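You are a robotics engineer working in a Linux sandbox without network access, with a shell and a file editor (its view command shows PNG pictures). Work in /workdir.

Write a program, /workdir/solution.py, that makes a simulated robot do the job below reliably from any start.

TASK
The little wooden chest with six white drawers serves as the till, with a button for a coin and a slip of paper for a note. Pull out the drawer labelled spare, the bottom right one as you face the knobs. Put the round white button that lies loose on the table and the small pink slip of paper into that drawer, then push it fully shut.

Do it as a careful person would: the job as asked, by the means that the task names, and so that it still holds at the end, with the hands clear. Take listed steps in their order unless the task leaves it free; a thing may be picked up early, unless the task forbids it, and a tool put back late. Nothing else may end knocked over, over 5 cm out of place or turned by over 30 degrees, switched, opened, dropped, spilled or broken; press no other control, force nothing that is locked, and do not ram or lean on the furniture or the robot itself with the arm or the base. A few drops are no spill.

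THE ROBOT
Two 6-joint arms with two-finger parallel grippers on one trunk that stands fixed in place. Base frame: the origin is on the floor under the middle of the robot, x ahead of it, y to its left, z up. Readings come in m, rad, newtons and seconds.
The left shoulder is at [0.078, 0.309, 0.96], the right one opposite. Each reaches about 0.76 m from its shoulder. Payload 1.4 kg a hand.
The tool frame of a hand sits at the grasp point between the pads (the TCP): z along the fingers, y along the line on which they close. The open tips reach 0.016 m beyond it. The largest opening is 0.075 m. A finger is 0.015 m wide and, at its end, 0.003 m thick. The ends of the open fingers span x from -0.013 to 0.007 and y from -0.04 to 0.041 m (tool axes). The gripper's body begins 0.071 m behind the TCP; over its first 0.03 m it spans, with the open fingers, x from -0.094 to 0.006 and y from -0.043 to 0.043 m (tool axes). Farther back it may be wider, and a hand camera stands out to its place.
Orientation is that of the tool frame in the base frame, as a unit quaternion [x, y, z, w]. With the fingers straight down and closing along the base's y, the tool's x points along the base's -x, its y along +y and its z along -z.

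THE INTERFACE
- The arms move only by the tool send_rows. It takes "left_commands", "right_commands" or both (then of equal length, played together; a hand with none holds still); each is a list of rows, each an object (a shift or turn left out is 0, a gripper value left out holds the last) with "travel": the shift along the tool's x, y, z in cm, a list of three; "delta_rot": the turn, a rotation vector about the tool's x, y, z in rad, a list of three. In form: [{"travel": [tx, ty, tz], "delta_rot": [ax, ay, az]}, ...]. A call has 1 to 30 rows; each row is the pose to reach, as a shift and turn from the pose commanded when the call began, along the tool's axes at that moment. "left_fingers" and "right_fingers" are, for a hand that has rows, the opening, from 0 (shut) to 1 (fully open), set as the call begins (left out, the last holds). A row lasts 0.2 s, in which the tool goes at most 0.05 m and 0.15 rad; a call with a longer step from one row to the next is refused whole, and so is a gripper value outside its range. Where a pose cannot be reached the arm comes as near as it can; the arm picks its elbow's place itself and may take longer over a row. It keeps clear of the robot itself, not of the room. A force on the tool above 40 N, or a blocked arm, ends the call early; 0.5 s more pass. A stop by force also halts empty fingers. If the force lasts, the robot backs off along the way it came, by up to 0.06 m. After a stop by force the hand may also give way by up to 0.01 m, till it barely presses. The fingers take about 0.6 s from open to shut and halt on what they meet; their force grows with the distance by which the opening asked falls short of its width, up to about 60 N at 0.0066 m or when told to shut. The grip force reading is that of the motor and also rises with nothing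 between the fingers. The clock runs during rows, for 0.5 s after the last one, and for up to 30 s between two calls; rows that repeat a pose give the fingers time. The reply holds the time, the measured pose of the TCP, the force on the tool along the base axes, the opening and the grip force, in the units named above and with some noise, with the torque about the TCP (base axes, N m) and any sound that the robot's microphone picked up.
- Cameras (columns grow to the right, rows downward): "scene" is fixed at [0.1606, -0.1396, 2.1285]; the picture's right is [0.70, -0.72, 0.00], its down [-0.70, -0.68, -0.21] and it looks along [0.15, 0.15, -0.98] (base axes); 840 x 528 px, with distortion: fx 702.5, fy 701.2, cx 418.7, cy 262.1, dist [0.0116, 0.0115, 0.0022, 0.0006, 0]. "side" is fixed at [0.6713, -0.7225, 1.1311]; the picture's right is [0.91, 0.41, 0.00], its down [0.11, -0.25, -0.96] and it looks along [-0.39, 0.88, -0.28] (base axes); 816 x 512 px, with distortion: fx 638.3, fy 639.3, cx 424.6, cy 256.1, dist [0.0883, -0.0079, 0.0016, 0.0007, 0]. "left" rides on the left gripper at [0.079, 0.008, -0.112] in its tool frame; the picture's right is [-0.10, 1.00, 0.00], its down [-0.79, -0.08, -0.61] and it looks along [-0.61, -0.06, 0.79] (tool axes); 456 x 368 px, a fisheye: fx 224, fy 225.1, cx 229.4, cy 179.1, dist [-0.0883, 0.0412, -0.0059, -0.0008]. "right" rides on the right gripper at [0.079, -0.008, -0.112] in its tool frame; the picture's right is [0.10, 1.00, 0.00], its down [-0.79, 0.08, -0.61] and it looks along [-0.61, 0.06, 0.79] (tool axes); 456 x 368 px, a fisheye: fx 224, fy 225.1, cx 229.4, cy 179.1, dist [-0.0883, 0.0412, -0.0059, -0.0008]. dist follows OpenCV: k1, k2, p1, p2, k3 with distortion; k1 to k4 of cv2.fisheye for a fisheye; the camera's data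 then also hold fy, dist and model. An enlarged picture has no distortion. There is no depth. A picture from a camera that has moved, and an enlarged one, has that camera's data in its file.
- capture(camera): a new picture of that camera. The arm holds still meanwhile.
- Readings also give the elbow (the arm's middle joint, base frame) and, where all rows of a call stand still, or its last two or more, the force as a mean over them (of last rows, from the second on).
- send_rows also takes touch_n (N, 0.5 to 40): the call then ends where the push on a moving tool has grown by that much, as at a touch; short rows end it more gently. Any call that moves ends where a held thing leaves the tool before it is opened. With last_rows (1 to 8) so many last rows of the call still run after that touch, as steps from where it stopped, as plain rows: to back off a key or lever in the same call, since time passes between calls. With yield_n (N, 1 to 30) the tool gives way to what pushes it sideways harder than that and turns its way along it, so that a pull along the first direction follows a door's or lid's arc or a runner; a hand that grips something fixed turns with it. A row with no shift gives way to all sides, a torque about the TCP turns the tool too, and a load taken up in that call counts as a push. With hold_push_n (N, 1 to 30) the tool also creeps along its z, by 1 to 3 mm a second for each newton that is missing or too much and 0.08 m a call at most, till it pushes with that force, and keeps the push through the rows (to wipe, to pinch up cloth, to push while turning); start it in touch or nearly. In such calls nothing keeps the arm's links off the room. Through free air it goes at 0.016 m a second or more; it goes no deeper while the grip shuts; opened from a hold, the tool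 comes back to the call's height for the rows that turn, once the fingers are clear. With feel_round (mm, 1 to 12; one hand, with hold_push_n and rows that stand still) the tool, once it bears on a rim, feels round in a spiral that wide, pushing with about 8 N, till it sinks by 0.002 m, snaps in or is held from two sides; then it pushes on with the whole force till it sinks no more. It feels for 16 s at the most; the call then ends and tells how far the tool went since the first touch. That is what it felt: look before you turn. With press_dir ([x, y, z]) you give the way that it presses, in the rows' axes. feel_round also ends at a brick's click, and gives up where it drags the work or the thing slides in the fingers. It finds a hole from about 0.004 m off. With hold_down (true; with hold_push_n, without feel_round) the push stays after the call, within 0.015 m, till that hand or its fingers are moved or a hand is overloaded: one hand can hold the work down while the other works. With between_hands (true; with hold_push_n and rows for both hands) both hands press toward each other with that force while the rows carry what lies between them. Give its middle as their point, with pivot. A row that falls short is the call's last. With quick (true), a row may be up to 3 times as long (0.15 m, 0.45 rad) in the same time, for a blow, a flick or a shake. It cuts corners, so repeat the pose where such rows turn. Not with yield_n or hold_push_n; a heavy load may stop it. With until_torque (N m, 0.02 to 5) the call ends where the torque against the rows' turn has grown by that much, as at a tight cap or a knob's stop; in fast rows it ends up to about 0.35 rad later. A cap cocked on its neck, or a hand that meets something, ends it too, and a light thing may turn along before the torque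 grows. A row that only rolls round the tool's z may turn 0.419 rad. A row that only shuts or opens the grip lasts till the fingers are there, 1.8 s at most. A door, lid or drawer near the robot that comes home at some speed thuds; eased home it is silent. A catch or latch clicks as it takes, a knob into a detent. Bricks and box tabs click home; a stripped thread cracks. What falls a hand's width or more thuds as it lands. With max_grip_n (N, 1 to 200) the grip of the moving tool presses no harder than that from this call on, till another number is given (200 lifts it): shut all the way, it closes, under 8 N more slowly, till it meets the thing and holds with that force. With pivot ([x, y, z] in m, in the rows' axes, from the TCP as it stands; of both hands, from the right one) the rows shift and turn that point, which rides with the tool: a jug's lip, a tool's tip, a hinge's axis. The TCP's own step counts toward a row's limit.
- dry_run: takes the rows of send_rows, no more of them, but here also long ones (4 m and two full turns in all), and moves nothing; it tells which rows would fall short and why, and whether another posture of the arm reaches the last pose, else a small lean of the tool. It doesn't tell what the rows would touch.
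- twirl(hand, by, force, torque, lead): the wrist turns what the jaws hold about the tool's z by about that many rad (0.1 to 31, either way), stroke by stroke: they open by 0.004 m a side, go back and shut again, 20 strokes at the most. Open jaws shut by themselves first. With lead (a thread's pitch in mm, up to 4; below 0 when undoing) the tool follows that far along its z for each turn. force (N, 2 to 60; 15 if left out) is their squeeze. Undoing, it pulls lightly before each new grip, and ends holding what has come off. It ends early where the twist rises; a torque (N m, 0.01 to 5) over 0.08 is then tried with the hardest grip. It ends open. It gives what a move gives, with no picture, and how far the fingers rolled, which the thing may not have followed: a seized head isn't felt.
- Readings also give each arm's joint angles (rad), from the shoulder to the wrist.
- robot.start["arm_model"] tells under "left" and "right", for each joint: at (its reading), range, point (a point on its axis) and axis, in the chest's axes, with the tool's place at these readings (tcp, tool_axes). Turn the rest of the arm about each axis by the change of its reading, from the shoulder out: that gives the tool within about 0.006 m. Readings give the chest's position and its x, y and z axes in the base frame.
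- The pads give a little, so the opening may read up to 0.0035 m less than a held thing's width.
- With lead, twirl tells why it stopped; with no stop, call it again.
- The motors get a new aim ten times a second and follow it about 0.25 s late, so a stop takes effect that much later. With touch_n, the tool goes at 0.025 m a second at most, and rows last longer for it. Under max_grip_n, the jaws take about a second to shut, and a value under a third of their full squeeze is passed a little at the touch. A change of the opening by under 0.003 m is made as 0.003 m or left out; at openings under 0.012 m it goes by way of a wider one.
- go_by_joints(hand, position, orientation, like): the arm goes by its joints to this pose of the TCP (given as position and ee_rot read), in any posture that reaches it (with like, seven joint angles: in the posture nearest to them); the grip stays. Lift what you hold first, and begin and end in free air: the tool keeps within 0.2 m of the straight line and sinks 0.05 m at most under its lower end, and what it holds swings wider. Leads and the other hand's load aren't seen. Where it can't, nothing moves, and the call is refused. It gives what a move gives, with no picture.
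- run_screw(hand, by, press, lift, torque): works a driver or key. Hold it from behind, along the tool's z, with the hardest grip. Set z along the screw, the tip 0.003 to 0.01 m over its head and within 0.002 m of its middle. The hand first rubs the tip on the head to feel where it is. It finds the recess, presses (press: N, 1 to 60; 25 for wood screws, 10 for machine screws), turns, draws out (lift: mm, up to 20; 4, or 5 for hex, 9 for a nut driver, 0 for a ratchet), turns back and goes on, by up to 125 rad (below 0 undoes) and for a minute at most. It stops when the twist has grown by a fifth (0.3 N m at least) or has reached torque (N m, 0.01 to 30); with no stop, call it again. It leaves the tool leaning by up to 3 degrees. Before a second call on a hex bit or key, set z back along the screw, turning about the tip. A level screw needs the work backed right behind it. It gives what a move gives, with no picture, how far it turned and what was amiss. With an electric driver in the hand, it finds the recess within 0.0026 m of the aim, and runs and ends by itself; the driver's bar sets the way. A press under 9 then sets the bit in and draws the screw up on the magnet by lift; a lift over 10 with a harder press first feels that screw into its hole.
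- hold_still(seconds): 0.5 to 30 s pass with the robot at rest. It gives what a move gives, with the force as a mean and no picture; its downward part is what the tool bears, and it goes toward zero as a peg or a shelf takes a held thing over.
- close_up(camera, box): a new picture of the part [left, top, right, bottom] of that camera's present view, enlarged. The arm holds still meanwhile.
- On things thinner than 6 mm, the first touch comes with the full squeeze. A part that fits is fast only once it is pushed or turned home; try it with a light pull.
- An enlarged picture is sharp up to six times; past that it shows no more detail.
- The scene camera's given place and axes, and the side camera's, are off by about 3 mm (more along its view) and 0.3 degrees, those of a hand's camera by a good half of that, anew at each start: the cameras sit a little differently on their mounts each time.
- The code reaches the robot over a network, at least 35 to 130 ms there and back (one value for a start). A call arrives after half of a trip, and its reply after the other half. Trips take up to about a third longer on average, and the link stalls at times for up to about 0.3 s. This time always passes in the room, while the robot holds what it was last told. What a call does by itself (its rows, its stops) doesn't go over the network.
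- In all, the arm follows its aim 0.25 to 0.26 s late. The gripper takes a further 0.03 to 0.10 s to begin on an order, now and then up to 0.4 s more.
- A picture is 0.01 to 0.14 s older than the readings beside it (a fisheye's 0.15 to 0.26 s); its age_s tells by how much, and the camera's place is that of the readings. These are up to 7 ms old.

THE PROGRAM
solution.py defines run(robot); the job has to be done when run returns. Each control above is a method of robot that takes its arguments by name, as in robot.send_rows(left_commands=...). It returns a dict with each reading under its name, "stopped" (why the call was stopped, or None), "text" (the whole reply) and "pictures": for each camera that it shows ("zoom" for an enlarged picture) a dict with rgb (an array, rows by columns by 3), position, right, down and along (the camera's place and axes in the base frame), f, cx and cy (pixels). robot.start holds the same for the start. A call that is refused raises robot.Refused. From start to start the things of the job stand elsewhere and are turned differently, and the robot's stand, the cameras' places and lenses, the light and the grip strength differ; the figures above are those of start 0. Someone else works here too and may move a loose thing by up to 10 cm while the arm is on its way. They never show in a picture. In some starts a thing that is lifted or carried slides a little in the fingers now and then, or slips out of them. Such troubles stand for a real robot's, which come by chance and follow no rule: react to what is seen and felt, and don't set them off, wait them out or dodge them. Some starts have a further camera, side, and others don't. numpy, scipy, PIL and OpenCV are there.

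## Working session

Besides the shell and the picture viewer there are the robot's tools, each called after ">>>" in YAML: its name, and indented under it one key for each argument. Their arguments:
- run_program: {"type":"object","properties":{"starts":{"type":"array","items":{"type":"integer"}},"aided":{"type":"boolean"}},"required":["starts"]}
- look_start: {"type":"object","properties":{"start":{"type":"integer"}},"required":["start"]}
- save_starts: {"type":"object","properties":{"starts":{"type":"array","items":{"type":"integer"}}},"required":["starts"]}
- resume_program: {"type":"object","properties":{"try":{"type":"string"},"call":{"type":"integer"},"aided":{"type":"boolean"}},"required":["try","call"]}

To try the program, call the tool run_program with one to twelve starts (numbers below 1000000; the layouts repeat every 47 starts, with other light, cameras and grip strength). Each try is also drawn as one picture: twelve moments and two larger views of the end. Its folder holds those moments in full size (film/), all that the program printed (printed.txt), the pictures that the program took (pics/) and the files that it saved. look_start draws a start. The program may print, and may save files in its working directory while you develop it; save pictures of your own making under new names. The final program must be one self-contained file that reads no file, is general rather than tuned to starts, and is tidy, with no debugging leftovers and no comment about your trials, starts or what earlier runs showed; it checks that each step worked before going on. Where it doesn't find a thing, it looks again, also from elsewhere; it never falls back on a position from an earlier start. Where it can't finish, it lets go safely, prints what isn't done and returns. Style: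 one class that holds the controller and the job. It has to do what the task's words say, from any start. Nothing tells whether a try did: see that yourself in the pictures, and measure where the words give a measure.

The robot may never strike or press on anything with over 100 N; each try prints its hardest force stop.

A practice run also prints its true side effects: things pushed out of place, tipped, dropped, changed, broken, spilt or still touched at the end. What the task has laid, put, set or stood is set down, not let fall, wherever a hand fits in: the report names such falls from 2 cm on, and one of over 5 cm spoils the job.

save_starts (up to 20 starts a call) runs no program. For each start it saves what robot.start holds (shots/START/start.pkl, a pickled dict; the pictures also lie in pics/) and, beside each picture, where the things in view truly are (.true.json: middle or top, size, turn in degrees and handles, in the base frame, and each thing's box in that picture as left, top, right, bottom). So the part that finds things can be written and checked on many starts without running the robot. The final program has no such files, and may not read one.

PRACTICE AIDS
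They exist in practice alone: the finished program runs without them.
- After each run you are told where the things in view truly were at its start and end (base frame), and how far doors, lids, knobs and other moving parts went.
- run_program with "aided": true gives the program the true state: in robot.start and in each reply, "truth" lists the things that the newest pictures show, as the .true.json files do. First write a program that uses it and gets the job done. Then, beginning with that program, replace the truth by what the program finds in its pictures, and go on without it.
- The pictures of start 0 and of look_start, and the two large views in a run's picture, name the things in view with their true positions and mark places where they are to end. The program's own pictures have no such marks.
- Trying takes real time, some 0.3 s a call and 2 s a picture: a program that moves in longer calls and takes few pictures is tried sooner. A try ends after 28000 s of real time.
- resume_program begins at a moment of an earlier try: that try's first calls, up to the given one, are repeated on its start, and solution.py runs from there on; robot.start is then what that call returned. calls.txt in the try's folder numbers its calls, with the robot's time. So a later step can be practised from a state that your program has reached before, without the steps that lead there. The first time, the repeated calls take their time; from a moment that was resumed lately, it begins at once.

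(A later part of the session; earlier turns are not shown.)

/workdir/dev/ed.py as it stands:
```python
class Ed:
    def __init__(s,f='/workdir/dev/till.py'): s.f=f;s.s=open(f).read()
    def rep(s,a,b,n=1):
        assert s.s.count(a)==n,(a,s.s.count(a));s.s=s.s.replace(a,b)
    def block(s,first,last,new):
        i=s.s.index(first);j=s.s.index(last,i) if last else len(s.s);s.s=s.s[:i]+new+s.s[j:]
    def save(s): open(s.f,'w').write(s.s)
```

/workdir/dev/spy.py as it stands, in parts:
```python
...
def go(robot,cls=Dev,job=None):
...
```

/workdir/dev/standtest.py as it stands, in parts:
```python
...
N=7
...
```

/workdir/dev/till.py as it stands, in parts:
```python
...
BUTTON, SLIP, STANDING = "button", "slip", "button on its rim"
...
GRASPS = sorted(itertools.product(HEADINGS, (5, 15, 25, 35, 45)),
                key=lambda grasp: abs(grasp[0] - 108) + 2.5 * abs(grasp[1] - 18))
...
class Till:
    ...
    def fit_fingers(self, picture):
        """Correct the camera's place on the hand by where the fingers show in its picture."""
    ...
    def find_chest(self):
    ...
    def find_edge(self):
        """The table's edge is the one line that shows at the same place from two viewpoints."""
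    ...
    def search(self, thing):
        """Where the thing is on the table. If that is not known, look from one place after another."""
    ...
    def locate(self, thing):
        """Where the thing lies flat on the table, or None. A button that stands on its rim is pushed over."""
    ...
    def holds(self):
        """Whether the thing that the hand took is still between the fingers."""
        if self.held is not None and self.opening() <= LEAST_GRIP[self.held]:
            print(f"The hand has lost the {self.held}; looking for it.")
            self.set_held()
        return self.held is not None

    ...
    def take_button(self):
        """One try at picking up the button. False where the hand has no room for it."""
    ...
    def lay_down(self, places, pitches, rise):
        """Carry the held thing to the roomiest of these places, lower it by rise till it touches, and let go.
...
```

```bash
cd /workdir && cp dev/till.py dev/till_v8.py && cp dev/till.py solution.py && cat > dev/steep.py <<'EOF'
import sys,re,glob,numpy as np
g=lambda l:np.array([float(x) for x in re.search(r'tip \[(.*?)\]',l).group(1).split()])
tr=lambda l:np.array([float(x) for x in re.search(r'b\[(.*?)\]',l[l.index('TRUE'):]).group(1).split()])
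R=[]
for f in sorted(glob.glob('/workdir/runs/*/trace.txt')):
  n=int(f.split('/')[3][:3])
  if n<int(sys.argv[1]) or n==39: continue
  L=open(f).read().split('\n')
  for i,l in enumerate(L):
    w=l.split()
    if w[:2]!=['grip','0']: continue
    h,p=float(w[-3][1:]),float(w[-2][1:]);W=float(w[-1][1:-1])
    T=[x for x in L[:i] if 'TRUE' in x and 'b[' in x][-1:];N=[x for x in L[i:] if 'TRUE' in x and 'b[' in x][:1]
    if not T or not 33<p<52 or h<-25: continue
    b=tr(T[0]);t=g(l);d=(t-b)[:2]
    if np.linalg.norm(d)>15 or b[2]>3: continue
    u=np.array([np.cos(np.radians(h)),np.sin(np.radians(h))]);v=np.array([-u[1],u[0]])
    m=(tr(N[0])-b)[:2] if N and W<16 else None
    R.append((d@u-6*np.cos(np.radians(p)),'%3d h%.0f p%.0f lat %4.1f z %4.1f w%4.1f'%(n,h,p,d@v,t[2]-6*np.sin(np.radians(p)),W)+('' if m is None else ' MISS moved %.0f,%.0f'%(m@u,m@v))))
for r in sorted(R): print('edge %4.1f'%r[0],r[1])
EOF
python dev/steep.py 24
```

```text
edge -2.1  24 h108 p46 lat -1.7 z  1.3 w 0.0 MISS moved 16,-4
edge -1.9  40 h110 p46 lat -3.2 z  0.9 w 0.0
edge -1.9  24 h108 p36 lat -1.2 z  1.1 w20.5
edge -1.9  25 h140 p46 lat -2.9 z  1.6 w20.5
edge -1.8  40 h119 p45 lat -4.4 z  1.7 w20.4
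edge -1.6  24 h107 p36 lat -3.4 z  1.3 w20.4
edge -1.5  40 h109 p46 lat -6.6 z  1.1 w 0.0 MISS moved 17,-10
edge -1.4  40 h109 p46 lat -3.2 z  1.4 w20.4
edge -1.3  40 h109 p46 lat -4.6 z  1.1 w 0.0 MISS moved 12,-3
edge -0.9  25 h109 p36 lat -2.5 z  0.5 w20.6
edge -0.8  40 h109 p46 lat -3.8 z  1.0 w20.4
edge -0.6  40 h109 p46 lat -6.3 z  0.9 w 0.0 MISS moved 14,-4
edge -0.3  31 h139 p46 lat -0.5 z  1.7 w 0.0 MISS moved -61,14
edge -0.3  40 h110 p36 lat -2.4 z  0.9 w20.4
edge -0.1  25 h110 p36 lat -3.3 z  2.0 w20.5
edge -0.0  40 h109 p46 lat -4.9 z  1.2 w20.5
edge  0.1  24 h107 p36 lat -5.0 z  1.4 w20.8
edge  0.2  24 h107 p36 lat -4.1 z  2.4 w 0.0 MISS moved 14,-6
edge  0.2  29 h109 p36 lat -4.6 z -0.3 w 0.0 MISS moved 17,-6
edge  0.3  40 h110 p45 lat -0.5 z  1.2 w20.8
edge  0.4  38 h129 p46 lat -6.6 z  1.5 w20.5
edge  0.6  40 h110 p46 lat -3.0 z  1.1 w20.7
edge  0.7  29 h129 p46 lat -5.9 z -0.3 w20.5
edge  0.9  25 h110 p46 lat -1.9 z  1.0 w 0.0 MISS moved -8,-85
edge  1.0  24 h107 p46 lat -4.2 z  2.1 w20.6
edge  1.3  25 h109 p36 lat -4.3 z  2.2 w20.9
edge  1.6  40 h109 p46 lat -3.2 z  1.7 w20.7
edge  1.8  40 h109 p46 lat -4.6 z  1.3 w20.8
edge  2.1  40 h108 p36 lat -4.5 z  1.6 w20.8
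edge  2.1  31 h109 p46 lat -6.3 z  1.1 w20.6
edge  2.4  24 h107 p46 lat -3.5 z  1.6 w20.8
edge  2.5  40 h109 p46 lat -5.4 z  2.5 w20.7
edge  2.6  40 h109 p46 lat -2.7 z  1.4 w20.7
edge  2.7  40 h109 p46 lat -5.0 z  2.5 w20.8
edge  3.0  38 h109 p46 lat -5.6 z  1.3 w20.6
edge  3.0  40 h109 p46 lat -3.6 z  2.2 w20.7
edge  3.3  40 h109 p46 lat -4.2 z  1.3 w20.7
edge  3.9  40 h109 p46 lat -3.1 z  1.8 w20.4
edge  3.9  24 h107 p46 lat -5.5 z  1.4 w20.6
edge  4.0  40 h109 p47 lat -3.8 z  2.0 w20.8
edge  4.1  40 h109 p46 lat -4.1 z  1.6 w20.6
edge  5.0  40 h109 p47 lat -6.4 z  2.6 w20.9
```

```bash
cd /workdir && cat > dev/steep2.py <<'EOF'
import sys,re,glob,numpy as np
g=lambda l:np.array([float(x) for x in re.search(r'tip \[(.*?)\]',l).group(1).split()])
tr=lambda l:np.array([float(x) for x in re.search(r'b\[(.*?)\]',l[l.index('TRUE'):]).group(1).split()])
R=[]
for f in sorted(glob.glob('/workdir/runs/*/trace.txt')):
  n=int(f.split('/')[3][:3])
  if n<int(sys.argv[1]) or n==39: continue
  L=open(f).read().split('\n')
  for i,l in enumerate(L):
    w=l.split()
    if w[:2]!=['grip','0']: continue
    h,p=float(w[-3][1:]),float(w[-2][1:]);W=float(w[-1][1:-1])
    T=[x for x in L[:i] if 'TRUE' in x and 'look_at button [' in x and '-> [' in x][-1:]
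    if not T or p>52 or h<-25: continue
    b=tr(T[0]);t=g(l);d=(t-b)[:2];s=np.array([float(x) for x in re.search(r'-> \[(.*?)\]',T[0]).group(1).split()]);e=(t-s)[:2]
    if np.linalg.norm(d)>15 or b[2]>3: continue
    u=np.array([np.cos(np.radians(h)),np.sin(np.radians(h))]);v=np.array([-u[1],u[0]]);k=6*np.cos(np.radians(p))
    R.append((round((p-5)/10)*10+5,d@u-k,d@v,e@u-k,e@v,W>16,g(T[0])[2]<70))
R=np.array(R);np.set_printoptions(precision=1,suppress=True,linewidth=200)
for p in np.unique(R[:,0]):
    r=R[R[:,0]==p];print('pitch',p,'n',len(r),'near',int(r[:,6].sum()),'vs truth',r[:,1:3].mean(0),r[:,1:3].std(0),'vs seen',r[:,3:5].mean(0),r[:,3:5].std(0))
    print('   ok(seen)',np.sort(r[r[:,5]>0,3]));print('   miss(seen)',np.sort(r[r[:,5]==0,3]),'(truth)',np.sort(r[r[:,5]==0,1]))
EOF
python dev/steep2.py 24
```

```text
pitch 15.0 n 39 near 39 vs truth [-7.2 -0.7] [2.9 3.5] vs seen [-4.7 -0.8] [2.2 3. ]
   ok(seen) [-6.3 -6.2 -6.2 -6.1 -6.1 -5.5 -5.3 -5.2 -5.2 -5.1 -5.1 -5.1 -5.1 -5.  -4.8 -4.7 -4.6 -4.5 -4.5 -4.3 -4.2 -4.2 -4.1 -4.  -3.9 -3.9 -3.7 -3.7 -3.4 -3.4 -3.2 -3.  -2.9 -2.8 -2.8 -2.1 -1.1]
   miss(seen) [-16.4  -4.1] (truth) [-19.1  -8.1]
pitch 25.0 n 11 near 11 vs truth [-0.8 -2. ] [2.7 2. ] vs seen [ 0.4 -2.7] [2.1 1.5]
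   ok(seen) [-3.7 -2.1 -1.3 -0.5  0.1  0.3  1.8  2.3  2.4  2.5  3. ]
   miss(seen) [] (truth) []
pitch 35.0 n 10 near 10 vs truth [-0.1 -3.5] [1.1 1.1] vs seen [ 1.9 -3.3] [1.4 1.1]
   ok(seen) [0.3 0.3 0.4 0.7 1.6 2.  2.8 4.7]
   miss(seen) [2.4 3.6] (truth) [0.2 0.2]
pitch 45.0 n 32 near 16 vs truth [ 1.1 -4.1] [2.1 1.6] vs seen [ 2.2 -4.2] [1.2 1.4]
   ok(seen) [0.2 0.3 0.3 0.6 0.9 1.2 1.6 1.8 1.9 2.3 2.4 2.6 2.7 2.8 2.9 2.9 3.1 3.1 3.2 3.3 3.4 3.6 3.7 4.4 5.2]
   miss(seen) [-0.1  1.3  1.3  1.5  1.5  1.8  1.9] (truth) [-2.1 -1.9 -1.5 -1.3 -0.6 -0.3  0.9]
```

```bash
cd /workdir && python - <<'EOF'
import sys;sys.path.insert(0,'dev')
from ed import Ed
e=Ed()
e.rep("np.interp(pitch, (15, 45), (-0.0055, -0.002))","np.interp(pitch, (25, 45), (-0.0035, 0.0005))")
e.rep("with the fingertips' lowest edge a little short of its middle.","with the fingertips' lowest edge near its middle.")
e.save()
EOF
cat > dev/grasptest.py <<'EOF'
import sys;sys.path.insert(0,'/workdir/dev')
from spy import *
def job(s):
    rng=np.random.default_rng(int(1e6*abs(s.reading['right_position'][0])))
    s.fit_fingers(s.lens);s.find_chest();s.find_edge();G=list(till.GRASPS);o=[]
    for k in range(20):
        p=(45,15,35,45,15)[k%5];h0=rng.choice([108,108,130,90]);till.GRASPS[:]=sorted(G,key=lambda g:(g[1]!=p,abs(g[0]-h0)))
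        if s.locate(BUTTON) is None: print('not found');break
        s.take_button();ok=s.held is not None;o.append('%d%s'%(p,'+' if ok else '-'))
        if s.holds(): s.lay_down([(rng.uniform(.13,.2),rng.uniform(-.1,0.0),0.0)],(20,30),0.025)
    print(*o)
def run(robot): go(robot,Dev,job)
EOF
cp dev/grasptest.py solution.py
```

```text
(no output)
```

>>> run_program:
  starts: [2022,2026,2035,2067]
  aided: true

```text
start 2022: the program ran to its end; ended at 611 s after 502 calls; force stops 0; side effects: none; picture: runs/041_start2022/film.png
truly, at the start (base frame, m): spare drawer middle [0.459, 0.1, 0.782], slid to 0.0 (shut 0.0, open 0.095); button middle [0.436, -0.005, 0.762], turned 5.0 degrees; pink offcut of collage paper middle [0.276, 0.106, 0.761], its own corners [[0.276, 0.077, 0.76], [0.301, 0.12, 0.76], [0.275, 0.135, 0.76], [0.25, 0.092, 0.76]], 100% lying open; buds drawer middle [0.312, 0.247, 0.838], slid to 0.0 (shut 0.0, open 0.095); blossoms drawer middle [0.386, 0.174, 0.838], slid to 0.0 (shut 0.0, open 0.095); trim chest middle [0.4, 0.187, 0.819], turned -45.0 degrees; glue sticks drawer middle [0.312, 0.247, 0.782], slid to 0.0 (shut 0.0, open 0.095); cameos drawer middle [0.386, 0.174, 0.782], slid to 0.0 (shut 0.0, open 0.095); buttons drawer middle [0.459, 0.1, 0.838], slid to 0.0 (shut 0.0, open 0.095); pearl-trimmed dress form middle [0.581, 0.385, 0.872], turned -57.0 degrees; white paper rose middle [0.627, 0.089, 0.772], turned -180.0 degrees; peach-rose dress form middle [0.504, 0.431, 0.779], turned -38.0 degrees; white paper rose middle [0.661, 0.123, 0.772], turned -126.0 degrees; green rose tray middle [0.661, 0.088, 0.767], turned -45.0 degrees; kraft paper sheet middle [0.534, 0.45, 0.761], its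 own corners [[0.218, 0.468, 0.76], [0.564, 0.123, 0.76], [0.861, 0.421, 0.76], [0.516, 0.766, 0.76]], 100% lying open; white paper rose middle [0.66, 0.054, 0.772], turned -82.0 degrees
truly, at the end (base frame, m): spare drawer middle [0.459, 0.1, 0.782], slid to 0.0 (shut 0.0, open 0.095); button middle [0.515, -0.084, 0.762], turned 19.0 degrees; pink offcut of collage paper middle [0.276, 0.106, 0.761], its own corners [[0.276, 0.077, 0.76], [0.301, 0.12, 0.76], [0.275, 0.135, 0.76], [0.25, 0.092, 0.76]], 100% lying open; buttons drawer middle [0.459, 0.1, 0.838], slid to 0.0 (shut 0.0, open 0.095); white paper rose middle [0.66, 0.054, 0.772], turned -82.0 degrees; white paper rose middle [0.627, 0.089, 0.772], turned -180.0 degrees; green rose tray middle [0.661, 0.088, 0.767], turned -45.0 degrees; white paper rose middle [0.696, 0.089, 0.772], turned 36.0 degrees; white paper rose middle [0.661, 0.123, 0.772], turned -126.0 degrees; buds drawer middle [0.312, 0.247, 0.838], slid to 0.0 (shut 0.0, open 0.095); small craft tongs middle [0.751, 0.072, 0.766], turned 45.0 degrees; cameos drawer middle [0.386, 0.174, 0.782], slid to 0.0 (shut 0.0, open 0.095); blossoms drawer middle [0.386, 0.174, 0.838], slid to 0.0 (shut 0.0, open 0.095); papered torso middle [0.171, 0.588, 0.766], turned -45.0 degrees; brown offcut of collage paper middle [0.283, 0.615, 0.761], its own corners [[0.263, 0.594, 0.76], [0.311, 0.608, 0.76], [0.302, 0.637, 0.76], [0.255, 0.622, 0.76]], 100% lying open; trim chest middle [0.4, 0.187, 0.819], turned -45.0 degrees
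truly, parts that move: spare drawer slides from 0 (shut) to 95 (open) mm: 0 at the start, 0 to 0 on the way, 0 at the end; buds drawer slides from 0 (shut) to 95 (open) mm: 0 at the start, 0 to 0 on the way, 0 at the end; blossoms drawer slides from 0 (shut) to 95 (open) mm: 0 at the start, 0 to 0 on the way, 0 at the end; glue sticks drawer slides from 0 (shut) to 95 (open) mm: 0 at the start, 0 to 0 on the way, 0 at the end; cameos drawer slides from 0 (shut) to 95 (open) mm: 0 at the start, 0 to 0 on the way, 0 at the end; buttons drawer slides from 0 (shut) to 95 (open) mm: 0 at the start, 0 to 0 on the way, 0 at the end
45+ 15+ 35+ 45+ 15+ 45+ 15+ 35+ 45+ 15+ 45+ 15+ 35+ 45+ 15+ 45+ 15+ 35- 45+ 15+

start 2026: the program ran to its end; ended at 581 s after 484 calls; force stops 0; side effects: none; picture: runs/041_start2026/film.png
truly, at the start (base frame, m): spare drawer middle [0.459, 0.03, 0.782], slid to 0.0 (shut 0.0, open 0.095); button middle [0.357, -0.109, 0.762], turned 58.0 degrees; pink offcut of collage paper middle [0.276, 0.035, 0.761], its own corners [[0.276, 0.006, 0.76], [0.301, 0.05, 0.76], [0.275, 0.065, 0.76], [0.25, 0.021, 0.76]], 100% lying open; buds drawer middle [0.312, 0.177, 0.838], slid to 0.0 (shut 0.0, open 0.095); blossoms drawer middle [0.386, 0.103, 0.838], slid to 0.0 (shut 0.0, open 0.095); trim chest middle [0.399, 0.117, 0.819], turned -45.0 degrees; glue sticks drawer middle [0.312, 0.177, 0.782], slid to 0.0 (shut 0.0, open 0.095); cameos drawer middle [0.386, 0.103, 0.782], slid to 0.0 (shut 0.0, open 0.095); buttons drawer middle [0.459, 0.03, 0.838], slid to 0.0 (shut 0.0, open 0.095); pearl-trimmed dress form middle [0.581, 0.315, 0.872], turned -57.0 degrees; peach-rose dress form middle [0.503, 0.361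, 0.779], turned -38.0 degrees; white paper rose middle [0.627, 0.018, 0.772], turned -180.0 degrees
truly, at the end (base frame, m): spare drawer middle [0.459, 0.03, 0.782], slid to 0.0 (shut 0.0, open 0.095); button middle [0.492, -0.16, 0.762], turned 81.0 degrees; pink offcut of collage paper middle [0.276, 0.035, 0.761], its own corners [[0.276, 0.006, 0.76], [0.301, 0.05, 0.76], [0.275, 0.065, 0.76], [0.25, 0.021, 0.76]], 100% lying open; buttons drawer middle [0.459, 0.03, 0.838], slid to 0.0 (shut 0.0, open 0.095); white paper rose middle [0.66, -0.016, 0.772], turned -82.0 degrees; white paper rose middle [0.627, 0.018, 0.772], turned -180.0 degrees; green rose tray middle [0.661, 0.018, 0.767], turned -45.0 degrees; brown offcut of collage paper middle [0.283, 0.545, 0.761], its own corners [[0.263, 0.523, 0.76], [0.311, 0.538, 0.76], [0.302, 0.566, 0.76], [0.254, 0.552, 0.76]], 100% lying open; papered torso middle [0.171, 0.517, 0.766], turned -45.0 degrees; white paper rose middle [0.696, 0.018, 0.772], turned 36.0 degrees; white paper rose middle [0.661, 0.053, 0.772], turned -126.0 degrees; cameos drawer middle [0.386, 0.103, 0.782], slid to 0.0 (shut 0.0, open 0.095); blossoms drawer middle [0.386, 0.103, 0.838], slid to 0.0 (shut 0.0, open 0.095); trim chest middle [0.399, 0.117, 0.819], turned -45.0 degrees; pearl flourish middle [0.23, 0.611, 0.762], turned -45.0 degrees; small craft tongs middle [0.751, 0.002, 0.766], turned 45.0 degrees
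truly, parts that move: spare drawer slides from 0 (shut) to 95 (open) mm: 0 at the start, 0 to 0 on the way, 0 at the end; buds drawer slides from 0 (shut) to 95 (open) mm: 0 at the start, 0 to 0 on the way, 0 at the end; blossoms drawer slides from 0 (shut) to 95 (open) mm: 0 at the start, 0 to 0 on the way, 0 at the end; glue sticks drawer slides from 0 (shut) to 95 (open) mm: 0 at the start, 0 to 0 on the way, 0 at the end; cameos drawer slides from 0 (shut) to 95 (open) mm: 0 at the start, 0 to 0 on the way, 0 at the end; buttons drawer slides from 0 (shut) to 95 (open) mm: 0 at the start, 0 to 0 on the way, 0 at the end
45+ 15+ 35+ 45- 15- 45+ 15+ 35+ 45- 15+ 45+ 15+ 35+ 45+ 15+ 45+ 15+ 35+ 45+ 15+

start 2035: the program ran to its end; ended at 587 s after 496 calls; force stops 0; side effects: none; picture: runs/041_start2035/film.png
truly, at the start (base frame, m): spare drawer middle [0.495, 0.065, 0.782], slid to 0.0 (shut 0.0, open 0.095); button middle [0.487, -0.045, 0.762], turned -171.0 degrees; pink offcut of collage paper middle [0.311, 0.071, 0.761], its own corners [[0.312, 0.042, 0.76], [0.337, 0.085, 0.76], [0.311, 0.1, 0.76], [0.286, 0.057, 0.76]], 100% lying open; papered torso middle [0.206, 0.553, 0.766], turned -45.0 degrees; brown offcut of collage paper middle [0.318, 0.58, 0.761], its own corners [[0.299, 0.558, 0.76], [0.346, 0.573, 0.76], [0.338, 0.601, 0.76], [0.29, 0.587, 0.76]], 100% lying open; white torso middle [0.153, 0.606, 0.766], turned -45.0 degrees; pearl flourish middle [0.266, 0.646, 0.762], turned -45.0 degrees; buds drawer middle [0.348, 0.212, 0.838], slid to 0.0 (shut 0.0, open 0.095); pearl flourish middle [0.237, 0.675, 0.762], turned -45.0 degrees; blossoms drawer middle [0.421, 0.138, 0.838], slid to 0.0 (shut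 0.0, open 0.095); buttons drawer middle [0.495, 0.065, 0.838], slid to 0.0 (shut 0.0, open 0.095); flourish card middle [0.223, 0.689, 0.76], turned -45.0 degrees; glue sticks drawer middle [0.348, 0.212, 0.782], slid to 0.0 (shut 0.0, open 0.095); rhinestone flourish middle [0.208, 0.704, 0.762], turned -45.0 degrees; bare torso middle [0.1, 0.659, 0.766], turned -45.0 degrees; cameos drawer middle [0.421, 0.138, 0.782], slid to 0.0 (shut 0.0, open 0.095)
truly, at the end (base frame, m): spare drawer middle [0.495, 0.065, 0.782], slid to 0.0 (shut 0.0, open 0.095); button middle [0.567, -0.104, 0.762], turned 166.0 degrees; pink offcut of collage paper middle [0.311, 0.071, 0.761], its own corners [[0.312, 0.042, 0.76], [0.337, 0.085, 0.76], [0.311, 0.1, 0.76], [0.286, 0.057, 0.76]], 100% lying open; white paper rose middle [0.696, 0.019, 0.772], turned -82.0 degrees; buttons drawer middle [0.495, 0.065, 0.838], slid to 0.0 (shut 0.0, open 0.095); white paper rose middle [0.662, 0.053, 0.772], turned -180.0 degrees; green rose tray middle [0.697, 0.053, 0.767], turned -45.0 degrees; white paper rose middle [0.731, 0.053, 0.772], turned 36.0 degrees; white paper rose middle [0.697, 0.088, 0.772], turned -126.0 degrees; small craft tongs middle [0.786, 0.037, 0.766], turned 45.0 degrees; papered torso middle [0.206, 0.553, 0.766], turned -45.0 degrees; brown offcut of collage paper middle [0.318, 0.58, 0.761], its own corners [[0.299, 0.558, 0.76], [0.346, 0.573, 0.76], [0.338, 0.601, 0.76], [0.29, 0.587, 0.76]], 100% lying open; cameos drawer middle [0.421, 0.138, 0.782], slid to 0.0 (shut 0.0, open 0.095); blossoms drawer middle [0.421, 0.138, 0.838], slid to 0.0 (shut 0.0, open 0.095); trim chest middle [0.435, 0.152, 0.819], turned -45.0 degrees; white torso middle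 [0.153, 0.606, 0.766], turned -45.0 degrees
truly, parts that move: spare drawer slides from 0 (shut) to 95 (open) mm: 0 at the start, 0 to 0 on the way, 0 at the end; buds drawer slides from 0 (shut) to 95 (open) mm: 0 at the start, 0 to 0 on the way, 0 at the end; blossoms drawer slides from 0 (shut) to 95 (open) mm: 0 at the start, 0 to 0 on the way, 0 at the end; buttons drawer slides from 0 (shut) to 95 (open) mm: 0 at the start, 0 to 0 on the way, 0 at the end; glue sticks drawer slides from 0 (shut) to 95 (open) mm: 0 at the start, 0 to 0 on the way, 0 at the end; cameos drawer slides from 0 (shut) to 95 (open) mm: 0 at the start, 0 to 0 on the way, 0 at the end
45+ 15+ 35- 45+ 15+ 45+ 15+ 35- 45+ 15+ 45+ 15+ 35+ 45+ 15+ 45+ 15+ 35+ 45+ 15+

start 2067: the program ran to its end; ended at 621 s after 503 calls; force stops 0; side effects: none; picture: runs/041_start2067/film.png
truly, at the start (base frame, m): spare drawer middle [0.425, 0.064, 0.782], slid to 0.0 (shut 0.0, open 0.095); button middle [0.534, -0.002, 0.762], turned 154.0 degrees; pink offcut of collage paper middle [0.24, 0.071, 0.761], its own corners [[0.241, 0.042, 0.76], [0.266, 0.085, 0.76], [0.24, 0.1, 0.76], [0.215, 0.057, 0.76]], 100% lying open; brown offcut of collage paper middle [0.247, 0.58, 0.761], its own corners [[0.228, 0.558, 0.76], [0.276, 0.573, 0.76], [0.267, 0.601, 0.76], [0.219, 0.587, 0.76]], 100% lying open; papered torso middle [0.136, 0.553, 0.766], turned -45.0 degrees; buds drawer middle [0.278, 0.211, 0.838], slid to 0.0 (shut 0.0, open 0.095); pearl flourish middle [0.195, 0.646, 0.762], turned -45.0 degrees; peach-rose dress form middle [0.468, 0.396, 0.779], turned -38.0 degrees; white torso middle [0.082, 0.606, 0.766], turned -45.0 degrees; pearl-trimmed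 dress form middle [0.546, 0.35, 0.872], turned -57.0 degrees; glue sticks drawer middle [0.278, 0.211, 0.782], slid to 0.0 (shut 0.0, open 0.095); pearl flourish middle [0.166, 0.675, 0.762], turned -45.0 degrees; kraft paper sheet middle [0.499, 0.414, 0.761], its own corners [[0.183, 0.433, 0.76], [0.528, 0.087, 0.76], [0.826, 0.385, 0.76], [0.481, 0.73, 0.76]], 100% lying open; flourish card middle [0.152, 0.689, 0.76], turned -45.0 degrees; rhinestone flourish middle [0.137, 0.704, 0.762], turned -45.0 degrees; white lace strip middle [0.198, 0.736, 0.761], its own corners [[0.128, 0.794, 0.76], [0.243, 0.657, 0.76], [0.267, 0.677, 0.76], [0.152, 0.814, 0.761]], 100% lying open
truly, at the end (base frame, m): spare drawer middle [0.425, 0.064, 0.782], slid to 0.0 (shut 0.0, open 0.095); button middle [0.501, -0.116, 0.762], turned 91.0 degrees; pink offcut of collage paper middle [0.24, 0.071, 0.761], its own corners [[0.241, 0.042, 0.76], [0.266, 0.085, 0.76], [0.24, 0.1, 0.76], [0.215, 0.057, 0.76]], 100% lying open; white paper rose middle [0.625, 0.019, 0.772], turned -82.0 degrees; white paper rose middle [0.592, 0.053, 0.772], turned -180.0 degrees; buttons drawer middle [0.425, 0.064, 0.838], slid to 0.0 (shut 0.0, open 0.095); green rose tray middle [0.626, 0.053, 0.767], turned -45.0 degrees; white paper rose middle [0.66, 0.053, 0.772], turned 36.0 degrees; white paper rose middle [0.626, 0.088, 0.772], turned -126.0 degrees; small craft tongs middle [0.715, 0.037, 0.766], turned 45.0 degrees; brown offcut of collage paper middle [0.247, 0.58, 0.761], its own corners [[0.228, 0.558, 0.76], [0.276, 0.573, 0.76], [0.267, 0.601, 0.76], [0.219, 0.587, 0.76]], 100% lying open; papered torso middle [0.136, 0.553, 0.766], turned -45.0 degrees; cameos drawer middle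 [0.352, 0.138, 0.782], slid to 0.0 (shut 0.0, open 0.095); blossoms drawer middle [0.352, 0.138, 0.838], slid to 0.0 (shut 0.0, open 0.095); buds drawer middle [0.278, 0.211, 0.838], slid to 0.0 (shut 0.0, open 0.095); trim chest middle [0.365, 0.151, 0.819], turned -45.0 degrees
truly, parts that move: spare drawer slides from 0 (shut) to 95 (open) mm: 0 at the start, 0 to 0 on the way, 0 at the end; buds drawer slides from 0 (shut) to 95 (open) mm: 0 at the start, 0 to 0 on the way, 0 at the end; glue sticks drawer slides from 0 (shut) to 95 (open) mm: 0 at the start, 0 to 0 on the way, 0 at the end; buttons drawer slides from 0 (shut) to 95 (open) mm: 0 at the start, 0 to 0 on the way, 0 at the end; blossoms drawer slides from 0 (shut) to 95 (open) mm: 0 at the start, 0 to 0 on the way, 0 at the end; cameos drawer slides from 0 (shut) to 95 (open) mm: 0 at the start, 0 to 0 on the way, 0 at the end
45- 15+ 35+ 45+ 15+ 45+ 15+ 35+ 45+ 15+ 45+ 15+ 35- 45+ 15+ 45+ 15+ 35+ 45+ 15+
```

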